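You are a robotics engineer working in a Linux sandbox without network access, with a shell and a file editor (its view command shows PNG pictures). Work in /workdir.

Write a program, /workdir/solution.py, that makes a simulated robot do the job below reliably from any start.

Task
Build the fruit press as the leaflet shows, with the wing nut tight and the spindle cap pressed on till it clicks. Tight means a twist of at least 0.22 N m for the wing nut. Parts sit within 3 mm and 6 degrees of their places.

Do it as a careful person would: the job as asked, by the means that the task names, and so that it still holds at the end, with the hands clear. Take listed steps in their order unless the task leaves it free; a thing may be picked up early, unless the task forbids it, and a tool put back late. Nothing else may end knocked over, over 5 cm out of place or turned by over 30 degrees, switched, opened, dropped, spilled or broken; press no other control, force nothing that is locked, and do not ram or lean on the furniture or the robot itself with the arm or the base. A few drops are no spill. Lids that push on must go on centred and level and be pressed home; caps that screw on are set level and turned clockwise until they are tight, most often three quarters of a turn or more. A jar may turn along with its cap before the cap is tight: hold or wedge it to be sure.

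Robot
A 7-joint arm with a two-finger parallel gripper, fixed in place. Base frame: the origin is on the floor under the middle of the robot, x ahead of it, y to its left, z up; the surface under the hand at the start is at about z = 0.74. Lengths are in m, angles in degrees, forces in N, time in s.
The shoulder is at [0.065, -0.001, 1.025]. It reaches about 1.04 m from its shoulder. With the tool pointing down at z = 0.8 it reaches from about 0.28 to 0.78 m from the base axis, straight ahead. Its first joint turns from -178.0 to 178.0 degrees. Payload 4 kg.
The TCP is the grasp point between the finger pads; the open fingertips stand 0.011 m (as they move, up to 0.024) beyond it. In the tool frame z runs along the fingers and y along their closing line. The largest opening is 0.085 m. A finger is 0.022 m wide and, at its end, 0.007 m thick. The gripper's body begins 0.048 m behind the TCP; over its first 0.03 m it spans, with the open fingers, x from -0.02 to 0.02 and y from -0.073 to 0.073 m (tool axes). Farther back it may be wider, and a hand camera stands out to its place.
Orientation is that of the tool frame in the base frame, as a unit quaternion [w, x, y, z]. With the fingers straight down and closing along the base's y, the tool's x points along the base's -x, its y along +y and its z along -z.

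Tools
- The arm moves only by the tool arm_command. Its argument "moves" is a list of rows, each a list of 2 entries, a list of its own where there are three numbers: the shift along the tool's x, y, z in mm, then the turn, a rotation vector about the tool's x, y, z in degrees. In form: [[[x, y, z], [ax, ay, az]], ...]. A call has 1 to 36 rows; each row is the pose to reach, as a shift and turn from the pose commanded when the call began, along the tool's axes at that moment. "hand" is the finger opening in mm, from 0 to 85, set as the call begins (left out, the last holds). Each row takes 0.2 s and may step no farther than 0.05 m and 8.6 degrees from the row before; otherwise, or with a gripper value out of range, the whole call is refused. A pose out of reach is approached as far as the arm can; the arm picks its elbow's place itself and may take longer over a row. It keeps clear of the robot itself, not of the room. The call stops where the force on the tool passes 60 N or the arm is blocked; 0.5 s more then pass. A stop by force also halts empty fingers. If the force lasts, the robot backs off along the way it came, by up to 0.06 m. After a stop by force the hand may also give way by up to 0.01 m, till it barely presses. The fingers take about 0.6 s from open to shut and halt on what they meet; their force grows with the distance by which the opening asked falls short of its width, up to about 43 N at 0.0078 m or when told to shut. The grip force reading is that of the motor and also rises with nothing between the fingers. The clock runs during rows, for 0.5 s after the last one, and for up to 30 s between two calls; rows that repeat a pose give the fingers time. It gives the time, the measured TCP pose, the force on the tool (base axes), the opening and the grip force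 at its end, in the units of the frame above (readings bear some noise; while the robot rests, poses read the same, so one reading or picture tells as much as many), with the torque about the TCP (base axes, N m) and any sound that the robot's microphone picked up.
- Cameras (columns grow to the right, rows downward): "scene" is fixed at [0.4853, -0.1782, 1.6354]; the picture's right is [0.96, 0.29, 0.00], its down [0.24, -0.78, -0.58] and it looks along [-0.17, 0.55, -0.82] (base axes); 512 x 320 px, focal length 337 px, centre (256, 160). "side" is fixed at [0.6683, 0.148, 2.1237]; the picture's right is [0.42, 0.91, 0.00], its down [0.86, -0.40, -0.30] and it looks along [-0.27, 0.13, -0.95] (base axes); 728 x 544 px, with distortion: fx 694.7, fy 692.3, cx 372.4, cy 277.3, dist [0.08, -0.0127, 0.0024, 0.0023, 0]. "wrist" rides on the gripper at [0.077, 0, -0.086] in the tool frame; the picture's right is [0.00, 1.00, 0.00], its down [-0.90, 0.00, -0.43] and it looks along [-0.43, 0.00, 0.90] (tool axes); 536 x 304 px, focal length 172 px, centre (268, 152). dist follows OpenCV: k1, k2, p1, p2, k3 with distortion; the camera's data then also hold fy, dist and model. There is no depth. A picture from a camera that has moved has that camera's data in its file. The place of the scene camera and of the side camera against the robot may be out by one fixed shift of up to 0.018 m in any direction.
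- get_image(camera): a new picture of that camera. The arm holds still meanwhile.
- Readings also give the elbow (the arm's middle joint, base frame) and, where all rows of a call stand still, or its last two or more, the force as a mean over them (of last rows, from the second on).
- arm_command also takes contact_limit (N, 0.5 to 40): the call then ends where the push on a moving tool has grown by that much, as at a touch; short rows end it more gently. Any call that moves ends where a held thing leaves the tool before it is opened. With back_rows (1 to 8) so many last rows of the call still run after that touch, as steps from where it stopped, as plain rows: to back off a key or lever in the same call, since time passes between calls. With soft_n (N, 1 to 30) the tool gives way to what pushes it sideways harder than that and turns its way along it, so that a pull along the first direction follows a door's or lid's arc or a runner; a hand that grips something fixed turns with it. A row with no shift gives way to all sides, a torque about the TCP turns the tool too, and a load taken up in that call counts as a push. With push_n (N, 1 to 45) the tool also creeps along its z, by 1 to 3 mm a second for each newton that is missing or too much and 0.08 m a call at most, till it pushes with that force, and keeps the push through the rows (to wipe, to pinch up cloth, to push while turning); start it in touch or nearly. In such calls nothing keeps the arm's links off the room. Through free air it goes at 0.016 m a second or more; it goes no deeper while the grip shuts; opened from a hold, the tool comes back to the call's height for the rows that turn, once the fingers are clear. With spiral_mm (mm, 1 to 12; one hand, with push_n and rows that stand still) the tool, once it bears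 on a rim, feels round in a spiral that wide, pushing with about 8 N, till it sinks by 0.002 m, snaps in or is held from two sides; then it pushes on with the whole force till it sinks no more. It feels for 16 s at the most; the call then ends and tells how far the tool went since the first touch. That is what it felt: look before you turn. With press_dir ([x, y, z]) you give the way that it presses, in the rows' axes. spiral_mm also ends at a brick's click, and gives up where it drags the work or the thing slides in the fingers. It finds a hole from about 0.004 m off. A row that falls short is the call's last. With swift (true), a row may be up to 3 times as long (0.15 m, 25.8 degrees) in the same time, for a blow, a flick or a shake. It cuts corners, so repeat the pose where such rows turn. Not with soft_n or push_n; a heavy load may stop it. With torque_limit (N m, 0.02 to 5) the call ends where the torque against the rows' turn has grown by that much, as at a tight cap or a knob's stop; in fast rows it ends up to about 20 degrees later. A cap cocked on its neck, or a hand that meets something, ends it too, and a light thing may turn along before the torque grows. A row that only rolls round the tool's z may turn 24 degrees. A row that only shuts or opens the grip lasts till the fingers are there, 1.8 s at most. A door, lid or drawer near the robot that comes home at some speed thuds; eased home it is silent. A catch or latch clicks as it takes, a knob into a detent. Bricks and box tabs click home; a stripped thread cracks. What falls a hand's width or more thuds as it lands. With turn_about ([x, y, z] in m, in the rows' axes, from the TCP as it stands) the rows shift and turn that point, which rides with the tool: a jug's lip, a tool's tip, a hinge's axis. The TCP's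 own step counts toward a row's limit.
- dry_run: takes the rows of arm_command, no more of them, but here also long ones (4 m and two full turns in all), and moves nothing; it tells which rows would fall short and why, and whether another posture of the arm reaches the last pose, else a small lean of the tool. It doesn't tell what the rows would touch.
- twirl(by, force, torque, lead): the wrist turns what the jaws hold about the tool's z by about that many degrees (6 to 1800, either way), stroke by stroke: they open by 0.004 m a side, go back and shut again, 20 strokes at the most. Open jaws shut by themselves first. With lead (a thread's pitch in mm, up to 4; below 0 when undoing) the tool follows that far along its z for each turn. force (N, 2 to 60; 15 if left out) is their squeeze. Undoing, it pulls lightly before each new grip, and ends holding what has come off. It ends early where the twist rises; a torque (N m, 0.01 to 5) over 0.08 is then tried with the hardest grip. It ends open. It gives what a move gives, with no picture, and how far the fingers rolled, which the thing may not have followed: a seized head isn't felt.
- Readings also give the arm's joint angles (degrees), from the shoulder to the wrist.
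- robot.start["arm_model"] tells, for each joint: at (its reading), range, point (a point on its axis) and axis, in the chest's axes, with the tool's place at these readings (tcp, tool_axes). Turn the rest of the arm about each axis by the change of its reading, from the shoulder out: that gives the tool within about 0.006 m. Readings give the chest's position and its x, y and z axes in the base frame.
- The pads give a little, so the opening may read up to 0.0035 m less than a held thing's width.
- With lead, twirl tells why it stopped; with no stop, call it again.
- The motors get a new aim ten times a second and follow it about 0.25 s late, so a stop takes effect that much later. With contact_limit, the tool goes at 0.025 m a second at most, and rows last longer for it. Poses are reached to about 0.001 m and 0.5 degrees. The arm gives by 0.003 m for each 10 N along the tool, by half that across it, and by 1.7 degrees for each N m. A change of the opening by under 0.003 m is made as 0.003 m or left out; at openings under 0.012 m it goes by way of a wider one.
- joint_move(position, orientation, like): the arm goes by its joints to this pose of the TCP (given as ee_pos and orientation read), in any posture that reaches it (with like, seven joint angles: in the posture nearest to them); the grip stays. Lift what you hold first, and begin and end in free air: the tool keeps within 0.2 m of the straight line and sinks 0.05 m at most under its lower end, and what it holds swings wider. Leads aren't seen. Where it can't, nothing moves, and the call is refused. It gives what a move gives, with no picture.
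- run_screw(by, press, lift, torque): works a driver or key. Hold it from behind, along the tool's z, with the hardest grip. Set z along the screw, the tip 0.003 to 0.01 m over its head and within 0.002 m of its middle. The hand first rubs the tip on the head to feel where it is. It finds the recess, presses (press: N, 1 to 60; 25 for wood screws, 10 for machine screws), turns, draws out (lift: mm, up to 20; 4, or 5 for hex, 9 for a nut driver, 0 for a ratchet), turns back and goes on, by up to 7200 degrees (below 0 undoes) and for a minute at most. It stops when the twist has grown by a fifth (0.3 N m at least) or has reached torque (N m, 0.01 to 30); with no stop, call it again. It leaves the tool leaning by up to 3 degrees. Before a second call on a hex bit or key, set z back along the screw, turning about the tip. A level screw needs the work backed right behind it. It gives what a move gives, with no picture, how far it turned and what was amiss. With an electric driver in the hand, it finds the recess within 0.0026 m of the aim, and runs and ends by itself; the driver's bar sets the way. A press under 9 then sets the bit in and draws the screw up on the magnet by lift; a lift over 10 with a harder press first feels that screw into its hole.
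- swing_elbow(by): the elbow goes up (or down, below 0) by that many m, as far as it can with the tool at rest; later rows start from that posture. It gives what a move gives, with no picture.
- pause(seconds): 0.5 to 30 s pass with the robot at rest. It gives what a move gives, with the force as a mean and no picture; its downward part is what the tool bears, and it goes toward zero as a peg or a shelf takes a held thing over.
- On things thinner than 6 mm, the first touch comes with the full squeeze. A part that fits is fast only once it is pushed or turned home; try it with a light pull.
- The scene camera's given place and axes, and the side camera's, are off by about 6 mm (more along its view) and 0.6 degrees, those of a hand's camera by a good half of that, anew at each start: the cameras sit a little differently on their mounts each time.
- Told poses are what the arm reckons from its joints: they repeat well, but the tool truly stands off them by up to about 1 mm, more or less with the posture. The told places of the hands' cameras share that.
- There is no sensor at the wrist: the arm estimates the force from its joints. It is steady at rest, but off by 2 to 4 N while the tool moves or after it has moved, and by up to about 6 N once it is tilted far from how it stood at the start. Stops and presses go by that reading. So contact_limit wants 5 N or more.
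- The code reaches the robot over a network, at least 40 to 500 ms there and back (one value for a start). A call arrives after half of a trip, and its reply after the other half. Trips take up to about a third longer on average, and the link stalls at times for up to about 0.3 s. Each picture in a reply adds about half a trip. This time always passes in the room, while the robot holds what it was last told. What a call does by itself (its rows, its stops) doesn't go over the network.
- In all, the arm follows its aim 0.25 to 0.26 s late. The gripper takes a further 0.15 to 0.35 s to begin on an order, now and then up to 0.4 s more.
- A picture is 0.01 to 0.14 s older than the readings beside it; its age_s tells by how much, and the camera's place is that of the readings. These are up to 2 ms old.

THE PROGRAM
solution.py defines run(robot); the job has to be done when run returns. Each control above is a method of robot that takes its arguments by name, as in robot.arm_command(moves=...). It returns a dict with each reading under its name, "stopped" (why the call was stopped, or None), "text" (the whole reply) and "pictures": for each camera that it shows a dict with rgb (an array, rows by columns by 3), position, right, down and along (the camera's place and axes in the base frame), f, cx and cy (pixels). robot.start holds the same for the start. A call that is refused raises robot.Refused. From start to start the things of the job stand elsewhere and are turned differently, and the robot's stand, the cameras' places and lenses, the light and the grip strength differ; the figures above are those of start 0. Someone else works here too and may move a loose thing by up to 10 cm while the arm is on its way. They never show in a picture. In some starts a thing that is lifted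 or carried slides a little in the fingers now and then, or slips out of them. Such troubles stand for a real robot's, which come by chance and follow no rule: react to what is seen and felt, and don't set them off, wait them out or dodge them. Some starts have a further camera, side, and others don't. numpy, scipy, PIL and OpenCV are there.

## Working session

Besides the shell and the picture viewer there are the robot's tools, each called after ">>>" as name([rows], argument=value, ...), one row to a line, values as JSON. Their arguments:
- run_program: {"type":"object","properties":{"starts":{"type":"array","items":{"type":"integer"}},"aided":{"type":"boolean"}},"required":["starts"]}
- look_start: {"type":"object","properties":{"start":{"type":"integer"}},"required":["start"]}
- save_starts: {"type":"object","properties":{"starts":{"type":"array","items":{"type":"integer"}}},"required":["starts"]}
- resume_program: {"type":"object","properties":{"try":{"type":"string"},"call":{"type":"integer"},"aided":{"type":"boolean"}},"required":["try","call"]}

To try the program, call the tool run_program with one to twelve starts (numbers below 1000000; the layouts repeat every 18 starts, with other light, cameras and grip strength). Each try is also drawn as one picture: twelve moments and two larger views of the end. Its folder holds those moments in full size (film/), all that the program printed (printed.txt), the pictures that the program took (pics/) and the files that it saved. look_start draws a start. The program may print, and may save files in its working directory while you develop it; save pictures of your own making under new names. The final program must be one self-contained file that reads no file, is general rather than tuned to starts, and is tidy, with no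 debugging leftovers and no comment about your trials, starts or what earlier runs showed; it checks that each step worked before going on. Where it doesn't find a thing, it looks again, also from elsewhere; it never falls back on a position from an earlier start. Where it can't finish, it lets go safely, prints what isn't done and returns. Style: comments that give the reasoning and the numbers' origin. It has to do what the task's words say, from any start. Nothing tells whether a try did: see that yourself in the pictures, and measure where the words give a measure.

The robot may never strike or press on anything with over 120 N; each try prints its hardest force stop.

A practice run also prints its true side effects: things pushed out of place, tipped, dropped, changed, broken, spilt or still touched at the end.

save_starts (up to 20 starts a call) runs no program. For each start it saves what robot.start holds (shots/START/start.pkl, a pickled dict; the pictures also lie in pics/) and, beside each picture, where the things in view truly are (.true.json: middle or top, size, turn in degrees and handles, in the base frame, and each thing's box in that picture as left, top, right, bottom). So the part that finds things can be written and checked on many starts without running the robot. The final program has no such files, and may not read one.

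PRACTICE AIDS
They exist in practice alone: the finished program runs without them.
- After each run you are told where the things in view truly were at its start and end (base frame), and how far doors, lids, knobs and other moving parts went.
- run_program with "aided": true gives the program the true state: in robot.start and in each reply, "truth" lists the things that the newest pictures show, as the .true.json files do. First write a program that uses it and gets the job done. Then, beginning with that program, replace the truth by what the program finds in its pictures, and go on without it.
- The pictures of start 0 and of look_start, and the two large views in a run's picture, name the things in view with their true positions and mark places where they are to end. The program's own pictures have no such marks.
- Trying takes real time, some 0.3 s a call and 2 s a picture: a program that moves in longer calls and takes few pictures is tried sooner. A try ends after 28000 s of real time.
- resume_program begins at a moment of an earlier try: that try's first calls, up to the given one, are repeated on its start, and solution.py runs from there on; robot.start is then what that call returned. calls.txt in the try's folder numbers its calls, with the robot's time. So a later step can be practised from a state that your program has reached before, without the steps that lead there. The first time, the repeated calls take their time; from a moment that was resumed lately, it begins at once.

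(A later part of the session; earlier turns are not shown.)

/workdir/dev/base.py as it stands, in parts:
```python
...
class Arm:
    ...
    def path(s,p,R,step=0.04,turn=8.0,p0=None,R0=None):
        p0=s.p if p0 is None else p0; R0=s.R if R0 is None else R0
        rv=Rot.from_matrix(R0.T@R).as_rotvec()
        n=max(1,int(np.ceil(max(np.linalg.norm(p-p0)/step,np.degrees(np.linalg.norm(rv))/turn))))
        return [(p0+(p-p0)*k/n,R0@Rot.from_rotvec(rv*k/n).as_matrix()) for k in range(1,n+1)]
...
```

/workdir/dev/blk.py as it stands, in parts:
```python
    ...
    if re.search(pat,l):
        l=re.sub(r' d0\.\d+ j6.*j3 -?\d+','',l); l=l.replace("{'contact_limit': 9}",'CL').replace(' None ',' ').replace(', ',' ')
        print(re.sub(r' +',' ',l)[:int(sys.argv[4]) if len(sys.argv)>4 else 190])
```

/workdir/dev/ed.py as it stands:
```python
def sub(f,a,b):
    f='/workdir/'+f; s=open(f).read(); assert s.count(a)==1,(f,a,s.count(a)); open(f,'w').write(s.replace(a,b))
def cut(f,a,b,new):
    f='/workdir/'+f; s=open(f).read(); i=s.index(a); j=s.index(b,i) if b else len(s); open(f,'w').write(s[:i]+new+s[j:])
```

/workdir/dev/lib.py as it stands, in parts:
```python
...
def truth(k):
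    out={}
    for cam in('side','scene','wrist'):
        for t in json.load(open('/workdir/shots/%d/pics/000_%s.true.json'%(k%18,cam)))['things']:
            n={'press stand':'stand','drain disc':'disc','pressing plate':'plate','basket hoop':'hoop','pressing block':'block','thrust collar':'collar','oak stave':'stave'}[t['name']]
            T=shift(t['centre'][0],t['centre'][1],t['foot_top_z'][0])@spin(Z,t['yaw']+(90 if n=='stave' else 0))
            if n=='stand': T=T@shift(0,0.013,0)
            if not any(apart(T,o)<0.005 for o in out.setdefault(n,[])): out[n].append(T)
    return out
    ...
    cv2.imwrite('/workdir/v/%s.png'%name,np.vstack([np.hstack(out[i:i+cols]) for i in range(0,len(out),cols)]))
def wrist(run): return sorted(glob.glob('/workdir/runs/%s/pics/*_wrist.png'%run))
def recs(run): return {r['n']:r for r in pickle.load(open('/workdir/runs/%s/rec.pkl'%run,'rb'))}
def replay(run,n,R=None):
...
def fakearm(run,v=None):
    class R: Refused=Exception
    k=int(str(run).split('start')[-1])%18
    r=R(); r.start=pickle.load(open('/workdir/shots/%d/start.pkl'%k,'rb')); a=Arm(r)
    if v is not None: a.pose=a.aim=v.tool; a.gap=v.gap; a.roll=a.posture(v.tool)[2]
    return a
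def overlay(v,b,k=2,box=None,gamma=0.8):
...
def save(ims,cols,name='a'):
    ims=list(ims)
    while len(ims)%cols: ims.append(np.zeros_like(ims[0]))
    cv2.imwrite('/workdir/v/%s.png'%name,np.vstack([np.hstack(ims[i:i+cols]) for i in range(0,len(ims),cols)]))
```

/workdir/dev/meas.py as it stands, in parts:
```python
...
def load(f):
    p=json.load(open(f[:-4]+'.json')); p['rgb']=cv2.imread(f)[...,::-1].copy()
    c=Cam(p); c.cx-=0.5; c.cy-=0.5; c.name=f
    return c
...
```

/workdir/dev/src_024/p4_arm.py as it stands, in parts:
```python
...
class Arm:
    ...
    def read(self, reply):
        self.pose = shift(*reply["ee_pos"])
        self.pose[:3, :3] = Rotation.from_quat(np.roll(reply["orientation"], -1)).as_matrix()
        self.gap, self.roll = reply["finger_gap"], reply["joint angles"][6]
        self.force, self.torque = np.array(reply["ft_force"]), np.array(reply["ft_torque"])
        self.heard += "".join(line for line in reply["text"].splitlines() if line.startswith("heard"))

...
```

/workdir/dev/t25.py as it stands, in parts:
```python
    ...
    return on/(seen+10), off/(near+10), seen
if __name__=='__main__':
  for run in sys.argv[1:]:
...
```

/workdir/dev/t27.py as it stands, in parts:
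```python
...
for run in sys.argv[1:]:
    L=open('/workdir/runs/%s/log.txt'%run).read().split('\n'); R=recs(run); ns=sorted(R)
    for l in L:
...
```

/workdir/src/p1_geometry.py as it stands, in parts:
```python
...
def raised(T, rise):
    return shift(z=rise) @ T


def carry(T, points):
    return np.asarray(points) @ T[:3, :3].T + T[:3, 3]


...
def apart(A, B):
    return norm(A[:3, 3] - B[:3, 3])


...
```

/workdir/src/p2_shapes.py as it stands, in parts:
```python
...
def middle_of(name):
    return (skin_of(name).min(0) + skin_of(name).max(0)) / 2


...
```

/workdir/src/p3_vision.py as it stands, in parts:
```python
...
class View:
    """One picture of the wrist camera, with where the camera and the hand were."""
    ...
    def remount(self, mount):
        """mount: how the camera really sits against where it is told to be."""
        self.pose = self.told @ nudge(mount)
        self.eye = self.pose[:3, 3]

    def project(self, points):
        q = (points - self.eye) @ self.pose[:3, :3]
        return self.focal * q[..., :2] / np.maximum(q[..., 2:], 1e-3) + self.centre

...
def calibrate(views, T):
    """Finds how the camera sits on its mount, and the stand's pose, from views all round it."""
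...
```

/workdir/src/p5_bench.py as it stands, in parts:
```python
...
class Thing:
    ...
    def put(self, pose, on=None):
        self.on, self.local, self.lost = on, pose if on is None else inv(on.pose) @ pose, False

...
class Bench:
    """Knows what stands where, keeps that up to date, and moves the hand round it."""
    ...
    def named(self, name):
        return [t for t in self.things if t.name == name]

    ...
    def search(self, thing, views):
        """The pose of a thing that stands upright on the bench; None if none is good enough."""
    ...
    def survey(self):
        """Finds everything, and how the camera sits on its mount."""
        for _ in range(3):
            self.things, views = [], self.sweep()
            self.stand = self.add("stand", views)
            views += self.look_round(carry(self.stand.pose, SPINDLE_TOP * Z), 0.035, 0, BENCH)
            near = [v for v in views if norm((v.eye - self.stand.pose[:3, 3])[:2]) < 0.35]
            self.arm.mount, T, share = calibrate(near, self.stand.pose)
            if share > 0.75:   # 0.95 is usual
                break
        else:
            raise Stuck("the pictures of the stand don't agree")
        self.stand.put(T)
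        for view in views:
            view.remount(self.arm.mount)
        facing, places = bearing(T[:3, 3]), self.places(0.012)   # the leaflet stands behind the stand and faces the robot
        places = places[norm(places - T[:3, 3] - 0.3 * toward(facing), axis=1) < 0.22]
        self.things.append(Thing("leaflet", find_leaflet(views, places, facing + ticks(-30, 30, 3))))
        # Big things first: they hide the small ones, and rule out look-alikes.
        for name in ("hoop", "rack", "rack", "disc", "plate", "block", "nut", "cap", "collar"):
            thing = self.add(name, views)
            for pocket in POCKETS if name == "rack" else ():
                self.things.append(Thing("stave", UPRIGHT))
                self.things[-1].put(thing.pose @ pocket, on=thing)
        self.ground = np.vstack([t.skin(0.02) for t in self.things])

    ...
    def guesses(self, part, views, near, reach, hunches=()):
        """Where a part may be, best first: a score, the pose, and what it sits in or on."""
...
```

```bash
cd /workdir/dev; python3 - <<'E'
import sys; sys.path.insert(0,'.')
from ed import *
sub('src/p5_bench.py','''            self.arm.mount, T, share = calibrate(near, self.stand.pose)
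''','''            mount, T, share = calibrate(near, self.stand.pose)
''')
sub('src/p5_bench.py','''        self.stand.put(T)
        for view in views:
            view.remount(self.arm.mount)
''','''        self.stand.put(T)
        self.arm.mount = mount
        for view in views:
            view.remount(mount)
''')
E
cat > ep.py <<'E'
import sys,re
# ep.py run endcall [maxlines] [pattern]: the episode that ends with a RESULT at that call
L=open('/workdir/runs/%s/log.txt'%sys.argv[1]).read().split('\n'); n=sys.argv[2]; mx=int(sys.argv[3]) if len(sys.argv)>3 else 25
pat=sys.argv[4] if len(sys.argv)>4 else 'DROP|PLAN|TROUBLE|FOUND|guesses 0.09|WAYOUT|UNSEATED|RESULT'
e=next(i for i,l in enumerate(L) if ' RESULT' in l and l.split()[0]==n); s=max(i for i,l in enumerate(L[:e]) if ' DROP ' in l)
out=[l for l in L[s:e+1] if re.search(pat,l) and 'TROUBLE Slipped dropped' not in l]
for l in out[:mx]:
    l=re.sub(r' d0\.\d+ j6.*j3 -?\d+','',l); l=l.replace("{'contact_limit': 9}",'CL').replace(', ',' ').replace('None','-').replace('0.','.')
    l=re.sub(r'^ *(\d+) +[\d.]+',r'\1',l); l=re.sub(r'(guesses.*?\[\(.*?\)).*',r'\1',l)
    print(re.sub(r' +',' ',l)[:170])
E
for a in "19 574" "26 439" "29 788" "22 959" "25 524" "21 42"; do set -- $a; echo "== $a"; python3 ep.py 025_start$1 $2 14; done
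```

```text
== 19 574
461 DROP block [.377 .502 .984]
478 guesses .09 [472 474 476 478] [.46 .571 .75 ] [(.32 [.457 .577 .75] 0 -)
486 guesses .09 [480 482 484 486] [.578 .423 .762] [(.26 [.448 .498 .75] 0 -)
510 guesses .09 [504 506 508 510] [.752 .275 .775] [(.27 [.766 .275 .756] 90 -)
526 guesses .09 [520 522 524 526] [.462 .573 .765] [(.31 [.458 .538 .75] 0 -)
542 guesses .09 [536 538 540 542] [.452 .498 .893] [(.26 [.462 .578 .77] 111 -)
550 guesses .09 [544 546 548 550] [.306 .546 .756] [(.36 [.3 .544 .758] 104 -)
574 guesses .09 [568 570 572 574] [.767 .263 .75 ] [(.28 [.763 .278 .75] 0 -)
574 TROUBLE Stuck the block is nowhere to be seen
574 RESULT FAILED block 120 the block is nowhere to be seen
== 26 439
302 DROP block [.389 .506 .974]
319 guesses .09 [313 315 317 319] [.388 .505 .901] [(.44 [.388 .505 .901] 0 'stand')
327 guesses .09 [321 323 325 327] [.409 .416 .75 ] [(.28 [.475 .528 .75] 0 -)
343 guesses .09 [337 339 341 343] [.388 .505 .901] [(.43 [.388 .505 .901] 0 'stand')
351 guesses .09 [345 347 349 351] [.407 .409 .756] [(.3 [.407 .417 .75] 0 -)
367 guesses .09 [361 363 365 367] [.776 .406 .758] [(.11 [.794 .531 .756] 90 -)
383 guesses .09 [377 379 381 383] [.388 .505 .901] [(.43 [.388 .505 .901] 0 'stand')
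391 guesses .09 [385 387 389 391] [.406 .418 .75 ] [(.35 [.388 .505 .9] 0 'stand')
407 guesses .09 [401 403 405 407] [.388 .505 .901] [(.44 [.388 .505 .901] 0 'stand')
415 guesses .09 [409 411 413 415] [.377 .603 .756] [(.11 [.383 .475 .907] 0 -)
431 guesses .09 [425 427 429 431] [-.257 .769 .775] [(.09 [-.155 .891 .75] 0 -)
439 TROUBLE Stuck the block is nowhere to be seen
439 RESULT FAILED block 144 the block is nowhere to be seen
== 29 788
699 DROP collar [.348 .61 .971]
716 guesses .09 [710 712 714 716] [.223 .719 .778] [(.14 [.22 .733 .774] 122 -)
732 guesses .09 [726 728 730 732] [.54 .642 .769] [(.43 [.547 .644 .764] 100 -)
756 guesses .09 [750 752 754 756] [.47 .273 .779] [(.2 [.474 .263 .775] 67 -)
772 guesses .09 [766 768 770 772] [.207 .736 .775] [(.21 [.203 .743 .775] 104 -)
788 TROUBLE Stuck the collar is nowhere to be seen
788 RESULT FAILED collar 96 the collar is nowhere to be seen
== 22 959
819 DROP nut [.34 .379 .824]
836 guesses .09 [830 832 834 836] [.268 .364 .753] [(.74 [.268 .364 .753] 0 -)
836 FIND nut FOUND [.2681 .3637 .7534] 0 (- -)
836 PLAN nut cost 1.1 pitch 0 w 24 slant 0 [.268 .364 .753] -> stand [.467 .455 .931] tilt 0 .1s
911 TROUBLE Missed the nut is not where it should be
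928 guesses .09 [922 924 926 928] [.467 .455 .934] [(.6 [.467 .455 .934] 0 -)
928 FIND nut FOUND [.467 .4547 .9336] 0 (- -)
928 PLAN nut cost 2.3 pitch 0 w 24 slant 0 [.467 .455 .934] -> stand [.467 .455 .931] tilt 0 .1s
934 TROUBLE Missed the arm ran into something
935 TROUBLE Slipped a part has slipped
952 guesses .09 [946 948 950 952] [.455 .447 .933] [(.51 [.455 .447 .934] 0 -)
952 FIND nut FOUND [.4552 .4467 .9337] 0 (- -)
952 PLAN nut cost 1.1 pitch 10 w 58 slant 10 [.455 .447 .934] -> bench [.245 .481 .74 ] tilt 0 5.2s
958 TROUBLE Missed the arm ran into something
== 25 524
285 DROP hoop [.413 .505 .981]
302 guesses .09 [296 298 300 302] [.282 .652 .769] [(.69 [.283 .652 .769] 180 -)
302 FIND hoop FOUND [.283 .6515 .7694] 180 (- ([.283 .651 .77] -138.0 180 [.762 .779]))
302 PLAN hoop cost 31.2 pitch -180 w 16 slant 0 [.283 .652 .769] -> bench [.25 .433 .756] tilt 180 25.8s
312 PLAN hoop cost 31.9 pitch -180 w 16 slant 0 [.25 .433 .748] -> bench [.25 .433 .756] tilt 180 13.2s
322 PLAN hoop cost 31.9 pitch -180 w 16 slant 0 [.25 .433 .748] -> bench [.25 .433 .756] tilt 180 13.8s
332 PLAN hoop cost 31.9 pitch -180 w 16 slant 0 [.25 .433 .748] -> bench [.25 .433 .756] tilt 180 13.0s
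344 PLAN hoop cost 31.9 pitch -180 w 16 slant 0 [.25 .433 .748] -> bench [.25 .433 .756] tilt 180 13.7s
354 PLAN hoop cost 31.9 pitch -180 w 16 slant 0 [.25 .433 .748] -> bench [.25 .433 .756] tilt 180 13.9s
364 PLAN hoop cost 31.9 pitch -180 w 16 slant 0 [.25 .433 .748] -> bench [.25 .433 .756] tilt 180 13.9s
374 PLAN hoop cost 31.9 pitch -180 w 16 slant 0 [.25 .433 .748] -> bench [.25 .433 .756] tilt 180 14.7s
384 PLAN hoop cost 31.9 pitch -180 w 16 slant 0 [.25 .433 .748] -> bench [.25 .433 .756] tilt 180 14.4s
394 PLAN hoop cost 31.9 pitch -180 w 16 slant 0 [.25 .433 .748] -> bench [.25 .433 .756] tilt 180 14.8s
404 PLAN hoop cost 31.9 pitch -180 w 16 slant 0 [.25 .433 .748] -> bench [.25 .433 .756] tilt 180 14.5s
== 21 42
25 DROP disc [.401 .511 .985]
42 guesses .09 [36 38 40 42] [.357 .476 .79 ] [(.92 [.357 .476 .789] 177 -)
42 FIND disc FOUND [.3571 .4757 .7891] 177 (- ([.358 .476 .81] -64.0 3 [.795 .825]))
42 TROUBLE Stuck the hand cannot get at the disc
42 RESULT FAILED disc 24 the hand cannot get at the disc
```

```bash
cd /workdir/dev; for a in "22 255" "27 244" "29 430" "29 560" "29 237" "22 594" "19 381"; do set -- $a; echo "== $a"; python3 ep.py 025_start$1 $2 14; done
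```

```text
== 22 255
94 DROP stave [.512 .494 .943]
111 guesses .09 [105 107 109 111] [.45 .508 .802] [(.35 [.505 .545 .77] 94 -)
119 guesses .09 [113 115 117 119] [.488 .563 .776] [(.29 [.509 .542 .76] 83 -)
135 guesses .09 [129 131 133 135] [.468 .57 .745] [(.26 [.527 .539 .759] 90 -)
143 guesses .09 [137 139 141 143] [.506 .546 .78 ] [(.28 [.497 .536 .745] 90 -)
159 guesses .09 [153 155 157 159] [.567 .437 .784] [(.35 [.554 .463 .745] 90 -)
175 guesses .09 [169 171 173 175] [.45 .508 .802] [(.35 [.504 .548 .775] 90 -)
183 guesses .09 [177 179 181 183] [.506 .549 .799] [(.3 [.502 .545 .755] 96 -)
199 guesses .09 [193 195 197 199] [.115 .797 .776] [(.37 [.105 .762 .751] 90 -)
207 guesses .09 [201 203 205 207] [.1 .837 .745] [(.27 [.178 .848 .751] 90 -)
223 guesses .09 [217 219 221 223] [-.211 .824 .772] [(.44 [-.207 .873 .745] 90 -)
231 guesses .09 [225 227 229 231] [.131 .844 .745] [(.35 [.189 .826 .745] 90 -)
247 guesses .09 [241 243 245 247] [ .746 -.174 .762] [(.33 [.713 -.228 .745] 90 -)
255 guesses .09 [249 251 253 255] [ .71 -.214 .76 ] [(.32 [.691 -.248 .745] 90 -)
== 27 244
41 DROP stave [.521 .383 .865]
58 guesses .09 [52 54 56 58] [.539 .357 .787] [(.71 [.539 .357 .788] 180 -)
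58 FIND stave FOUND [.5389 .3567 .7875] 0 (- ([.539 .357 .787] -96.0 0 [.74 .835]))
58 PLAN stave cost .3 pitch 0 w 22 slant 0 [.539 .357 .788] -> stand [.505 .415 .782] tilt 0 .5s
78 RESULT ok stave 47
78 PLAN stave cost 1.8 pitch 0 w 22 slant 0 [.625 .288 .794] -> stand [.517 .443 .782] tilt 0 .4s
89 PLAN stave cost 1.7 pitch 0 w 22 slant 0 [.658 .317 .794] -> stand [.513 .473 .782] tilt 0 .4s
91 TROUBLE Missed the stave is not where it should be
108 guesses .09 [102 104 106 108] [.87 .319 .751] [(.21 [.852 .37 .751] 90 -)
116 guesses .09 [110 112 114 116] [.789 .391 .789] [(.31 [.839 .378 .751] 90 -)
132 guesses .09 [126 128 130 132] [.379 .489 .757] [(.22 [.462 .501 .829] 11 'stand')
148 guesses .09 [142 144 146 148] [.537 .405 .745] [(.28 [.546 .424 .767] 113 -)
156 guesses .09 [150 152 154 156] [.556 .449 .765] [(.42 [.674 .501 .793] 89 -)
172 guesses .09 [166 168 170 172] [.379 .601 .751] [(.31 [.474 .532 .745] 90 -)
== 29 430
269 DROP stave [.295 .584 .855]
286 guesses .09 [280 282 284 286] [.506 .364 .753] [(.22 [.574 .374 .793] 2 'rack')
294 guesses .09 [288 290 292 294] [.287 .675 .771] [(.33 [.329 .693 .745] 90 -)
310 guesses .09 [304 306 308 310] [.373 .704 .79 ] [(.4 [.389 .692 .745] 90 -)
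318 guesses .09 [312 314 316 318] [.442 .6 .781] [(.34 [.438 .641 .76] 91 -)
334 guesses .09 [328 330 332 334] [ .801 -.023 .773] [(.29 [.808 -.02 .745] 90 -)
342 guesses .09 [336 338 340 342] [.608 .362 .751] [(.3 [.623 .437 .792] 168 -)
358 guesses .09 [352 354 356 358] [.387 .532 .745] [(.42 [.39 .528 .755] 90 -)
366 guesses .09 [360 362 364 366] [.336 .525 .751] [(.38 [.387 .528 .753] 90 -)
382 guesses .09 [376 378 380 382] [.273 .566 .759] [(.4 [.272 .567 .76] 94 -)
390 guesses .09 [384 386 388 390] [.256 .619 .771] [(.3 [.256 .62 .773] 95 -)
406 guesses .09 [400 402 404 406] [-.039 .769 .786] [(.23 [.002 .705 .751] 90 -)
414 guesses .09 [408 410 412 414] [-.217 .729 .751] [(.19 [-.224 .706 .783] 28 -)
430 guesses .09 [424 426 428 430] [ .742 -.123 .752] [(.29 [.867 -.004 .745] 90 -)
== 29 560
439 DROP stave [.314 .559 .866]
456 guesses .09 [450 452 454 456] [.499 .361 .755] [(.22 [.575 .372 .793] 0 'rack')
464 guesses .09 [458 460 462 464] [.295 .583 .83 ] [(.36 [.258 .62 .751] 90 -)
480 guesses .09 [474 476 478 480] [.378 .7 .791] [(.39 [.392 .69 .745] 90 -)
488 guesses .09 [482 484 486 488] [.359 .516 .775] [(.39 [.396 .536 .745] 90 -)
512 guesses .09 [506 508 510 512] [.445 .587 .766] [(.36 [.44 .643 .751] 90 -)
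528 guesses .09 [522 524 526 528] [.269 .578 .751] [(.37 [.264 .582 .758] 84 -)
536 guesses .09 [530 532 534 536] [-.066 .771 .751] [(.21 [.011 .775 .745] 90 -)
560 guesses .09 [554 556 558 560] [ .747 -.119 .75 ] [(.23 [.688 -.155 .781] 132 -)
560 TROUBLE Stuck the stave is nowhere to be seen
560 RESULT FAILED stave 128 the stave is nowhere to be seen
== 29 237
71 DROP stave [.321 .66 .854]
88 guesses .09 [82 84 86 88] [.332 .638 .835] [(.68 [.332 .638 .834] 33 -)
88 FIND stave FOUND [.3315 .6385 .8341] 33 (- ([.331 .639 .833] 25.0 33 [.79 .875]))
88 PLAN stave cost 1.7 pitch 14 w 22 slant 47 [.332 .638 .834] -> stand [.322 .66 .782] tilt 0 .6s
91 TROUBLE Missed the stave is not where it should be
109 guesses .09 [103 105 107 109] [.331 .638 .834] [(.7 [.332 .639 .834] 147 -)
109 FIND stave FOUND [.3315 .6386 .8342] 33 (- ([.331 .639 .833] 25.0 33 [.79 .875]))
109 PLAN stave cost 1.9 pitch 14 w 22 slant 47 [.332 .639 .834] -> stand [.322 .66 .782] tilt 0 .6s
111 TROUBLE Missed the stave is not where it should be
129 guesses .09 [123 125 127 129] [.332 .638 .834] [(.69 [.331 .639 .834] 147 -)
129 FIND stave FOUND [.3314 .6387 .8338] 33 (- ([.331 .639 .833] 25.0 33 [.79 .875]))
129 PLAN stave cost 8.1 pitch 14 w 22 slant 47 [.331 .639 .834] -> stand [.322 .66 .782] tilt 0 .5s
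131 TROUBLE Missed the stave is not where it should be
149 guesses .09 [143 145 147 149] [.331 .639 .834] [(.68 [.332 .639 .834] 147 -)
== 22 594
471 DROP stave [.235 .571 .831]
488 guesses .09 [482 484 486 488] [.243 .527 .751] [(.26 [.242 .527 .754] 88 -)
496 guesses .09 [490 492 494 496] [.426 .793 .781] [(.43 [.431 .829 .751] 90 -)
512 guesses .09 [506 508 510 512] [.237 .521 .745] [(.42 [.236 .521 .745] 90 -)
520 guesses .09 [514 516 518 520] [.451 .479 .8 ] [(.65 [.451 .48 .798] 81 -)
520 FIND stave FOUND [.4511 .4797 .7976] 81 (- ([.451 .48 .798] -94.0 81 [.785 .811]))
520 PLAN stave cost 5.8 pitch -45 w 22 slant 37 [.451 .48 .798] -> stand [.429 .498 .782] tilt 0 .3s
522 TROUBLE Missed the stave is not where it should be
540 guesses .09 [534 536 538 540] [.237 .521 .745] [(.36 [.236 .521 .745] 90 -)
548 guesses .09 [542 544 546 548] [.451 .479 .797] [(.65 [.451 .48 .798] 81 -)
548 FIND stave FOUND [.4511 .4796 .7976] 81 (- ([.451 .48 .798] -94.0 81 [.785 .811]))
548 PLAN stave cost 5.3 pitch 45 w 22 slant 36 [.451 .48 .798] -> stand [.429 .498 .782] tilt 0 .3s
554 TROUBLE Slipped a part has slipped
571 guesses .09 [565 567 569 571] [.261 .435 .745] [(.57 [.261 .436 .745] 90 -)
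== 19 381
281 DROP stave [.18 .617 .83 ]
298 guesses .09 [292 294 296 298] [.295 .499 .745] [(.39 [.303 .448 .768] 67 -)
306 guesses .09 [300 302 304 306] [.298 .454 .767] [(.36 [.325 .442 .751] 90 -)
322 guesses .09 [316 318 320 322] [.554 .379 .751] [(.27 [.478 .499 .772] 75 -)
330 guesses .09 [324 326 328 330] [.592 .419 .75 ] [(.22 [.587 .357 .793] 1 'rack')
346 guesses .09 [340 342 344 346] [.347 .422 .763] [(.44 [.323 .433 .765] 108 -)
354 guesses .09 [348 350 352 354] [.763 .273 .745] [(.31 [.762 .281 .745] 90 -)
370 guesses .09 [364 366 368 370] [.203 .584 .785] [(.73 [.163 .622 .809] 0 -)
370 FIND stave FOUND [.1626 .6218 .8095] 0 (- ([.162 .622 .809] -6.0 0 [.762 .857]))
370 PLAN stave cost 1.8 pitch -5 w 22 slant 5 [.163 .622 .809] -> stand [.326 .529 .782] tilt 0 .5s
381 RESULT ok stave 107
```

```bash
cd /workdir/dev; cat > t32.py <<'E'
from lib import *
def things(r):
    t=r['truth']; return (t['things'] if isinstance(t,dict) else t) or []
def unknown(run,ns,name='stave',R=None):
    R=R or recs(run); out=[]
    for n in ns:
        known=[carry(t[1],middle_of(name)) for t in R[n]['things'] if t[0]==name]
        for x in things(R[n]):
            if x['name'].split()[-1]==name and all(norm(k-x['centre'])>0.006 for k in known) and all(norm(np.subtract(o['centre'],x['centre']))>0.004 for o in out): out.append(x)
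    return out
if __name__=='__main__':
  ims=[]
  for run,n0,name in (('22',97,'stave'),('27',94,'stave'),('29',272,'stave'),('29',442,'stave'),('22',474,'stave'),('19',284,'stave'),('19',464,'block'),('29',702,'collar')):
    run='025_start'+run; R=recs(run); ns=[n for n in R if n0<=n<n0+8]; U=unknown(run,[n for n in R if n0<=n<n0+40],name,R)
    print(run,ns,[(x['centre'],x['tilt'],x['foot_top_z']) for x in U])
    c=np.array(U[-1]['centre']) if U else None
    for n in ns:
        v,b=replay(run,n,R)
        u=v.project(c if c is not None else b.stand.middle); x0,y0=np.clip(u-50,0,(436,204)).astype(int)
        ims.append(cv2.resize(v.rgb[y0:y0+100,x0:x0+100,::-1],None,fx=2,fy=2,interpolation=cv2.INTER_CUBIC))
  save(ims,8)
E
python3 t32.py
```

```text
025_start22 [97, 99, 101, 103] [([0.45, 0.509, 0.802], 88, [0.795, 0.809])]
025_start27 [94, 96, 98, 100] []
025_start29 [272, 274, 276, 278] [([0.31, 0.551, 0.808], 88, [0.795, 0.821])]
025_start29 [442, 444, 446, 448] [([0.209, 0.487, 0.745], 90, [0.74, 0.75]), ([0.31, 0.551, 0.808], 88, [0.795, 0.821])]
025_start22 [474, 476, 478, 480] [([0.451, 0.48, 0.798], 81, [0.785, 0.811]), ([0.236, 0.522, 0.745], 90, [0.74, 0.75])]
025_start19 [284, 286, 288, 290] [([0.162, 0.622, 0.809], 0, [0.762, 0.857])]
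025_start19 [464, 466, 468, 470] [([0.407, 0.487, 0.89], 34, [0.865, 0.915])]
025_start29 [702, 704, 706, 708] [([0.328, 0.609, 0.837], 90, [0.816, 0.858])]
```

View /workdir/v/a.png

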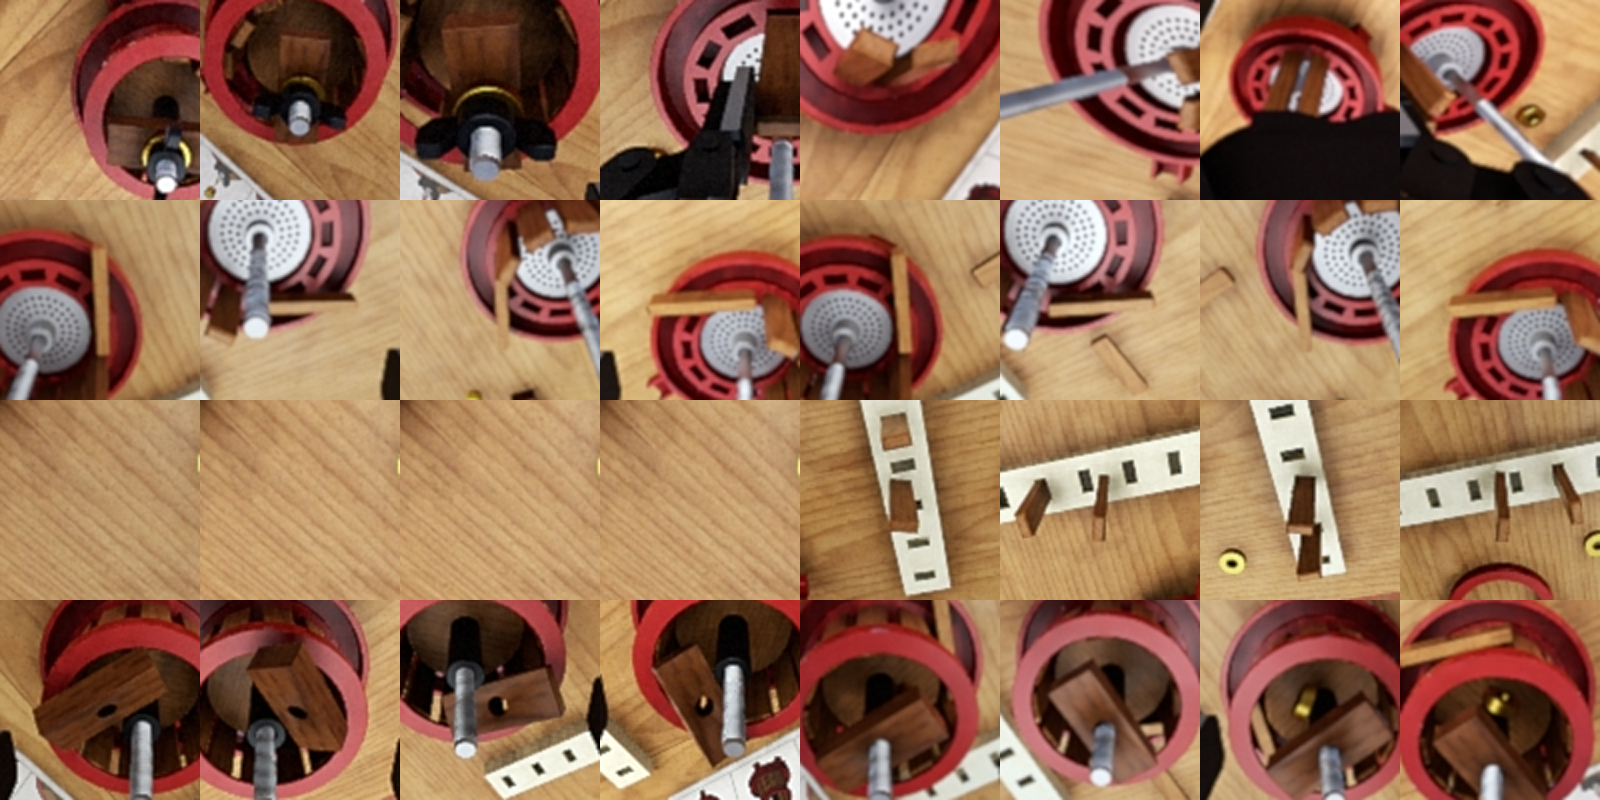

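```bash
cd /workdir; for s in 19 21 22 25 27 29; do ls runs/025_start$s/pics/*wrist.png | wc -l; python3 -c "
import pickle;print(len(pickle.load(open('runs/025_start$s/rec.pkl','rb'))))"; done | paste - -; ls runs/025_start22/pics | sed -n '1,8p;$p'; ls runs/025_start22/pics/*wrist.png | sed -n '95,105p'; cat runs/025_start22/pics/005_wrist.json | head -c 600; du -sh runs; df -h . | tail -1
```

```text
222	221
872	871
341	340
192	191
215	214
333	332
000_scene.json
000_scene.png
000_side.json
000_side.png
000_wrist.json
000_wrist.png
002_wrist.json
002_wrist.png
999_wrist.png
runs/025_start22/pics/242_wrist.png
runs/025_start22/pics/244_wrist.png
runs/025_start22/pics/246_wrist.png
runs/025_start22/pics/248_wrist.png
runs/025_start22/pics/251_wrist.png
runs/025_start22/pics/253_wrist.png
runs/025_start22/pics/255_wrist.png
runs/025_start22/pics/257_wrist.png
runs/025_start22/pics/259_wrist.png
runs/025_start22/pics/261_wrist.png
runs/025_start22/pics/264_wrist.png
{"position": [0.5345, 0.2733, 1.1094], "right": [0.8912, 0.4537, -0.0022], "down": [0.4326, -0.8483, 0.3053], "along": [0.1366, -0.273, -0.9523], "f": 172.4, "cx": 268.0, "cy": 152.0, "age_s": 0.089}2.1G	runs
/dev/vda        252G  3.7G   78G   5% /
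```

```bash
cd /workdir/dev; sed -i "s|def wrist(run): return sorted(glob.glob('/workdir/runs/%s/pics/\*_wrist.png'%run))|def wrist(run): return sorted(glob.glob('/workdir/runs/%s/pics/*_wrist.png'%run),key=lambda f:int(os.path.basename(f).split('_')[0]))|" lib.py; grep -n "def wrist" lib.py; python3 ep.py 025_start27 244 60 'TROUBLE|FOUND|PLAN|RESULT|follow' | sed -n 14,34p; cat > t33.py <<'E'
from lib import *
from t32 import *
ims=[]
for run,n0,c in (('22',97,[0.45, 0.509, 0.802]),('29',442,[0.209, 0.487, 0.745]),('29',272,[0.31, 0.551, 0.808]),('22',474,[0.236, 0.522, 0.745])):
    run='025_start'+run; R=recs(run); ns=[n for n in R if n0<=n<n0+8]; a=[];m=[]
    for n in ns:
        v,b=replay(run,n,R)
        u=v.project(np.array(c)); x0,y0=np.clip(u-50,0,(436,204)).astype(int)
        a.append(cv2.resize(v.rgb[y0:y0+100,x0:x0+100,::-1],None,fx=2,fy=2,interpolation=cv2.INTER_CUBIC))
        m.append(cv2.resize((255*np.dstack([v.colours[k] for k in('bench','wood','red')]))[y0:y0+100,x0:x0+100].astype(np.uint8),None,fx=2,fy=2,interpolation=cv2.INTER_NEAREST))
    ims+=a+m
save(ims,8)
E
python3 t33.py
```

```text
40:def wrist(run): return sorted(glob.glob('/workdir/runs/%s/pics/*_wrist.png'%run),key=lambda f:int(os.path.basename(f).split('_')[0]))
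71 follow stand True share .73 ([-.2 .0 -.0] [.0 .0 -.0]) [.4591 .4508 .8474] ([.45 .441 .847] -38.0 0 [.74 .955])
74 follow stand True share .68 ([.1 -.2 -.0] [-.0 -.0 .0]) [.459 .4506 .8474] ([.45 .441 .847] -38.0 0 [.74 .955])
78 follow stand True share .69 ([-.0 .1 .0] [.0 .0 -.1]) [.4591 .4507 .8474] ([.45 .441 .847] -38.0 0 [.74 .955])
78 follow stave True share .83 ([-.0 -.1 .0] [.0 -.0 .0]) [.5049 .4152 .8294] ([.504 .416 .829] -128.0 0 [.782 .877])
78 RESULT ok stave 47
78 PLAN stave cost 1.8 pitch 0 w 22 slant 0 [.625 .288 .794] -> stand [.517 .443 .782] tilt 0 .4s
80 follow rack True share .61 ([.2 -.1 .0] [.0 .0 -.1]) [.5762 .244 .751 ] 
80 follow stave True share .83 ([.0 -.1 .0] [-.0 .0 -.0]) [.6253 .288 .7935] ([.625 .288 .793] -48.0 0 [.746 .841])
85 follow stand True share .73 ([.0 .3 .0] [-.0 -.0 .1]) [.4593 .4509 .8474] ([.45 .441 .847] -38.0 0 [.74 .955])
89 follow stand True share .71 ([-.3 .0 -.0] [.0 .0 -.1]) [.4591 .4511 .8474] ([.45 .441 .847] -38.0 0 [.74 .955])
89 follow stave True share .76 ([-.1 .0 .0] [.0 -.0 -.0]) [.5165 .4434 .8294] ([.516 .444 .829] -98.0 0 [.782 .877])
89 PLAN stave cost 1.7 pitch 0 w 22 slant 0 [.658 .317 .794] -> stand [.513 .473 .782] tilt 0 .4s
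91 follow rack True share .52 ([.8 .1 .0] [.0 .0 .0]) [.5767 .2446 .751 ] 
91 follow stave False share .2 ([.0 -.0 .0] [.0 .0 .0]) [.6587 .318 .7935] ([.559 .23 .793] -48.0 0 [.746 .841])
91 TROUBLE Missed the stave is not where it should be
100 follow rack True share .65 ([-1.0 -.3 .0] [.0 .0 -.0]) [.5761 .2437 .751 ] 
100 follow stave True share .8 ([.0 .1 .0] [.0 .0 .1]) [.5267 .1999 .7935] ([.527 .2 .793] -48.0 0 [.746 .841])
100 follow stave True share .75 ([.0 .0 .0] [.0 -.0 -.1]) [.5596 .2292 .7935] ([.559 .23 .793] -48.0 0 [.746 .841])
100 follow block True share (.86 .86) ([.4 -.1 .0] [.0 .0 -.1]) [.4836 .2641 .75 ] ([.483 .265 .75] 44.0 0 [.74 .76])
124 follow stand True share .71 ([-.2 -.5 -.0] [.0 .0 -.1]) [.4586 .4508 .8474] ([.45 .441 .847] -38.0 0 [.74 .955])
124 follow block True share (.85 .76) ([-.5 .2 .0] [.0 .0 -.1]) [.483 .2639 .75 ] ([.483 .265 .75] 44.0 0 [.74 .76])
```

View /workdir/v/a.png

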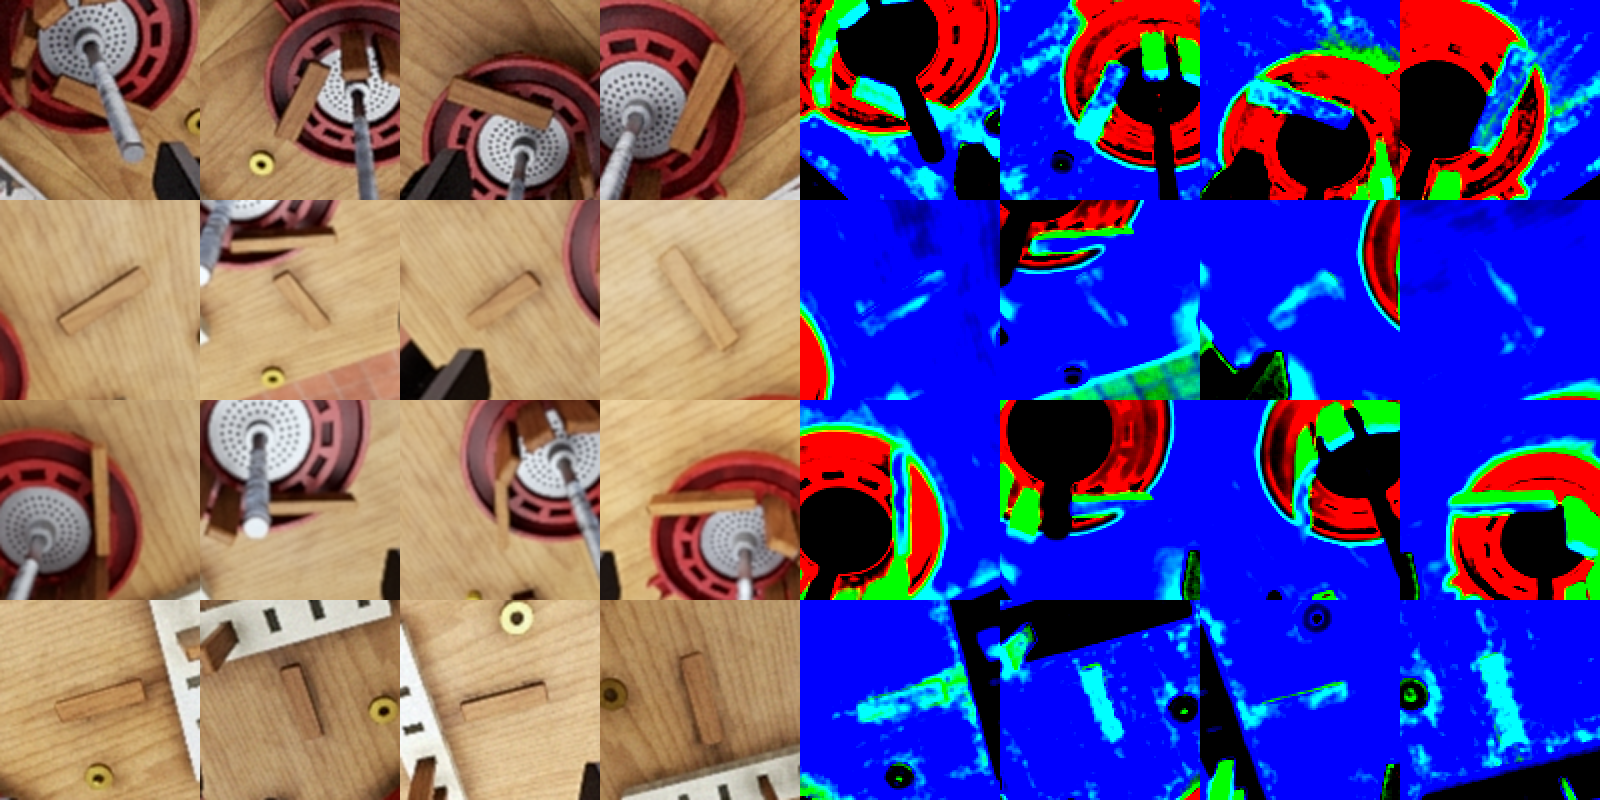

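```bash
cd /workdir/dev; grep SURVEY ../runs/025_start27/log.txt ../runs/023_start9/log.txt | cut -c1-330; cat > t34.py <<'E'
from lib import *
run='025_start27'; R=recs(run); ims=[]
for n in (6,8,91,96):
    v,b=replay(run,n,R); ims.append(overlay(v,b,1) if n>20 else v.rgb[...,::-1])
save(ims,2)
E
python3 t34.py
```

```text
../runs/025_start27/log.txt: 18  28.7 SURVEY [ 1.11  4.84 -1.56 -0.06  0.03 -0.37] [('stand', [0.458, 0.451]), ('leaflet', [0.654, 0.583]), ('hoop', [0.038, 0.654]), ('rack', [0.225, 0.62]), ('rack', [0.565, 0.234]), ('disc', [0.145, 0.413]), ('plate', [0.617, 0.072]), ('block', [0.483, 0.264]), ('nut', [0.346, 0.302]), ('cap', 
../runs/023_start9/log.txt: 18  30.1 SURVEY [ 0.99  1.35 -2.41  0.19  0.13 -0.15] [('stand', [0.459, 0.451]), ('leaflet', [0.654, 0.583]), ('hoop', [0.039, 0.655]), ('rack', [0.543, 0.215]), ('rack', [0.225, 0.62]), ('disc', [0.145, 0.413]), ('plate', [0.617, 0.072]), ('block', [0.483, 0.264]), ('nut', [0.346, 0.303]), ('cap', [
```

View /workdir/v/a.png

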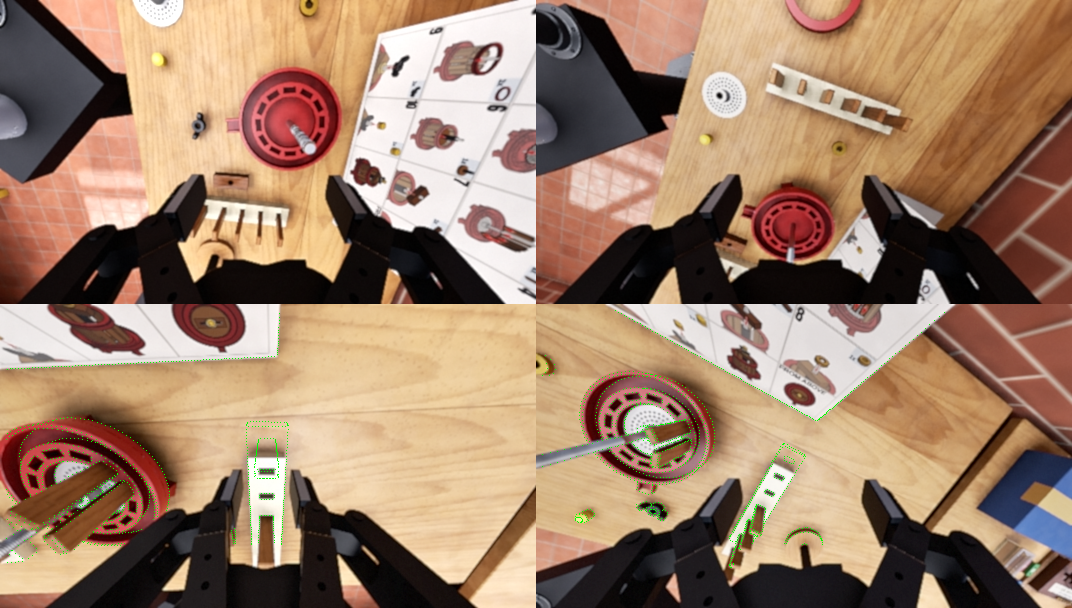

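```bash
cd /workdir/dev; cat > t35.py <<'E'
# replays the survey on recorded runs, prints every candidate's score for each thing
from lib import *
import lib
def survey(run,verbose=True):
    R=recs(run); ns=sorted(R); fs=wrist(run)[-len(R):]
    def view(i):
        p=json.load(open(fs[i][:-4]+'.json')); p['rgb']=cv2.imread(fs[i])[...,::-1].copy(); r=R[ns[i]]
        return View(p,r['tool'],r['gap'],b.arm.mount)
    b=Bench(fakearm(run)); it=iter(range(len(ns)))
    b.sweep=lambda radius=0.6:[view(next(it)) for _ in range(5)]
    b.look_round=lambda *a:[view(next(it)) for _ in range(4)]
    log=[]; old=lib.settle
    def st(views,shape,T,*a,**k):
        r=old(views,shape,T,*a,**k); log.append((shape,r)); return r
    lib.settle=st
    try: b.survey()
    finally: lib.settle=old
    return b,log
if __name__=='__main__':
  for run in sys.argv[1:]:
    t0=time.time()
    try: b,log=survey(run)
    except Exception as e: print(run,'FAIL',e); continue
    tr=truth(int(run.split('start')[-1])); out=[]
    for t in b.things:
        if t.name in('leaflet','stave'): continue
        C=[(s,T) for sh,(T,s) in log if sh[0] is t.shape[0]]
        me=max((s for s,T in C if apart(T,t.pose)<0.003),default=0)
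        others=[s for s,T in C if all(apart(T,o.pose)>0.008 for o in b.named(t.name))]
        if t.name=='rack': e=max(min(apart(raised(s.pose,0),P) for s in b.named('stave')) for P in tr['stave'] if apart(P,t.pose)<0.17)
        elif t.name in tr: e=norm((tr[t.name][0]-t.pose)[:2,3])
        else: e=0
        out.append('%s %.0f/%.0f%s'%(t.name[:3],100*me,100*max(others,default=0),' ERR%.0f'%(1e3*e) if e>0.005 else ''))
    print(run[2:].replace('_start','.'),*out,'%.0fs'%(time.time()-t0),flush=True)
E
ls ../runs | grep -E "^02[3-5]" > /tmp/rl; (python3 t35.py $(sed -n '1~2p' /tmp/rl) > /tmp/o1.txt 2>&1 & python3 t35.py $(sed -n '2~2p' /tmp/rl) > /tmp/o2.txt 2>&1; wait); cat /tmp/o1.txt /tmp/o2.txt
```

```text
Still running in the background as job /tmp/bash_jobs.1000/f1347abde3ed (pid 7417).
```

```bash
cat /tmp/o1.txt /tmp/o2.txt; ps aux | grep t35 | head -3
```

```text
3.1 sta 0/22 ERR88 hoo 86/16 rac 68/49 rac 61/49 dis 88/25 pla 79/20 blo 55/34 nut 68/32 cap 81/43 col 69/25 82s
3.11 sta 68/27 hoo 86/18 rac 69/51 rac 68/51 dis 88/31 pla 89/32 blo 82/43 nut 75/36 cap 85/41 col 86/43 52s
3.13 sta 0/20 hoo 82/18 rac 65/43 rac 65/43 dis 88/22 pla 79/33 blo 86/35 nut 69/26 cap 80/45 col 87/38 54s
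3.3 sta 59/13 hoo 88/9 rac 68/47 rac 65/47 dis 84/18 pla 76/35 blo 86/35 nut 64/30 cap 76/31 col 77/38 54s
3.5 sta 0/22 hoo 85/17 rac 70/44 rac 67/44 dis 87/26 pla 89/67 blo 92/44 nut 67/41 cap 78/44 col 65/20 56s
3.7 sta 0/26 hoo 88/16 rac 70/47 rac 66/47 dis 89/29 pla 84/35 blo 85/37 nut 76/30 cap 84/39 col 86/31 48s
4.0 sta 0/15 hoo 79/15 rac 64/40 rac 63/40 dis 88/26 pla 76/30 blo 74/33 nut 64/23 cap 69/32 col 76/24 46s
4.12 sta 0/19 hoo 86/12 rac 63/40 rac 61/40 dis 90/20 pla 74/31 blo 80/29 nut 64/24 cap 79/36 col 68/32 44s
4.15 sta 59/14 hoo 81/8 rac 64/33 rac 61/33 dis 88/21 pla 74/31 blo 65/34 nut 65/30 cap 77/45 col 55/0 47s
4.3 sta 60/13 hoo 88/9 rac 68/46 rac 66/46 dis 82/18 pla 77/35 blo 87/32 nut 63/29 cap 75/30 col 76/37 54s
3.10 sta 0/21 hoo 84/15 rac 70/44 rac 68/44 dis 89/33 pla 83/48 blo 78/38 nut 64/23 cap 72/27 col 70/35 55s
3.12 sta 0/20 hoo 85/12 rac 63/37 rac 61/37 dis 89/20 pla 75/46 blo 80/31 nut 67/27 cap 76/34 col 68/32 51s
3.2 sta 74/18 hoo 83/14 rac 67/39 rac 65/39 dis 87/24 pla 80/30 blo 71/33 nut 69/30 cap 78/34 col 68/21 53s
3.4 sta 78/26 hoo 87/20 rac 71/48 rac 67/48 dis 84/35 pla 90/44 blo 88/26 nut 75/34 cap 89/40 col 83/35 52s
3.6 sta 72/25 hoo 85/18 rac 72/53 rac 67/53 dis 92/28 pla 87/31 blo 93/37 nut 68/41 cap 79/22 col 73/40 50s
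3.9 sta 74/18 hoo 79/13 rac 67/42 rac 66/42 dis 87/25 pla 77/36 blo 67/37 nut 63/29 cap 77/38 col 64/20 50s
4.10 sta 0/21 hoo 84/16 rac 69/44 rac 68/44 dis 89/28 pla 82/46 blo 77/40 nut 65/24 cap 72/24 col 69/29 53s
4.14 sta 67/22 hoo 87/19 rac 68/41 rac 65/41 dis 87/27 pla 85/44 blo 78/34 nut 72/26 cap 81/39 col 77/38 47s
4.17 sta 0/21 hoo 83/15 rac 65/49 rac 51/49 ERR15 dis 91/25 pla 81/47 blo 77/34 nut 74/36 cap 80/45 col 86/31 50s
4.6 sta 57/39 ERR89 hoo 85/20 rac 72/44 rac 66/44 dis 92/26 pla 89/40 blo 90/53 nut 68/28 cap 77/0 col 75/32 85s
agent     7451  0.0  0.0   4320  2696 ?        S    11:05   0:00 grep t35
```

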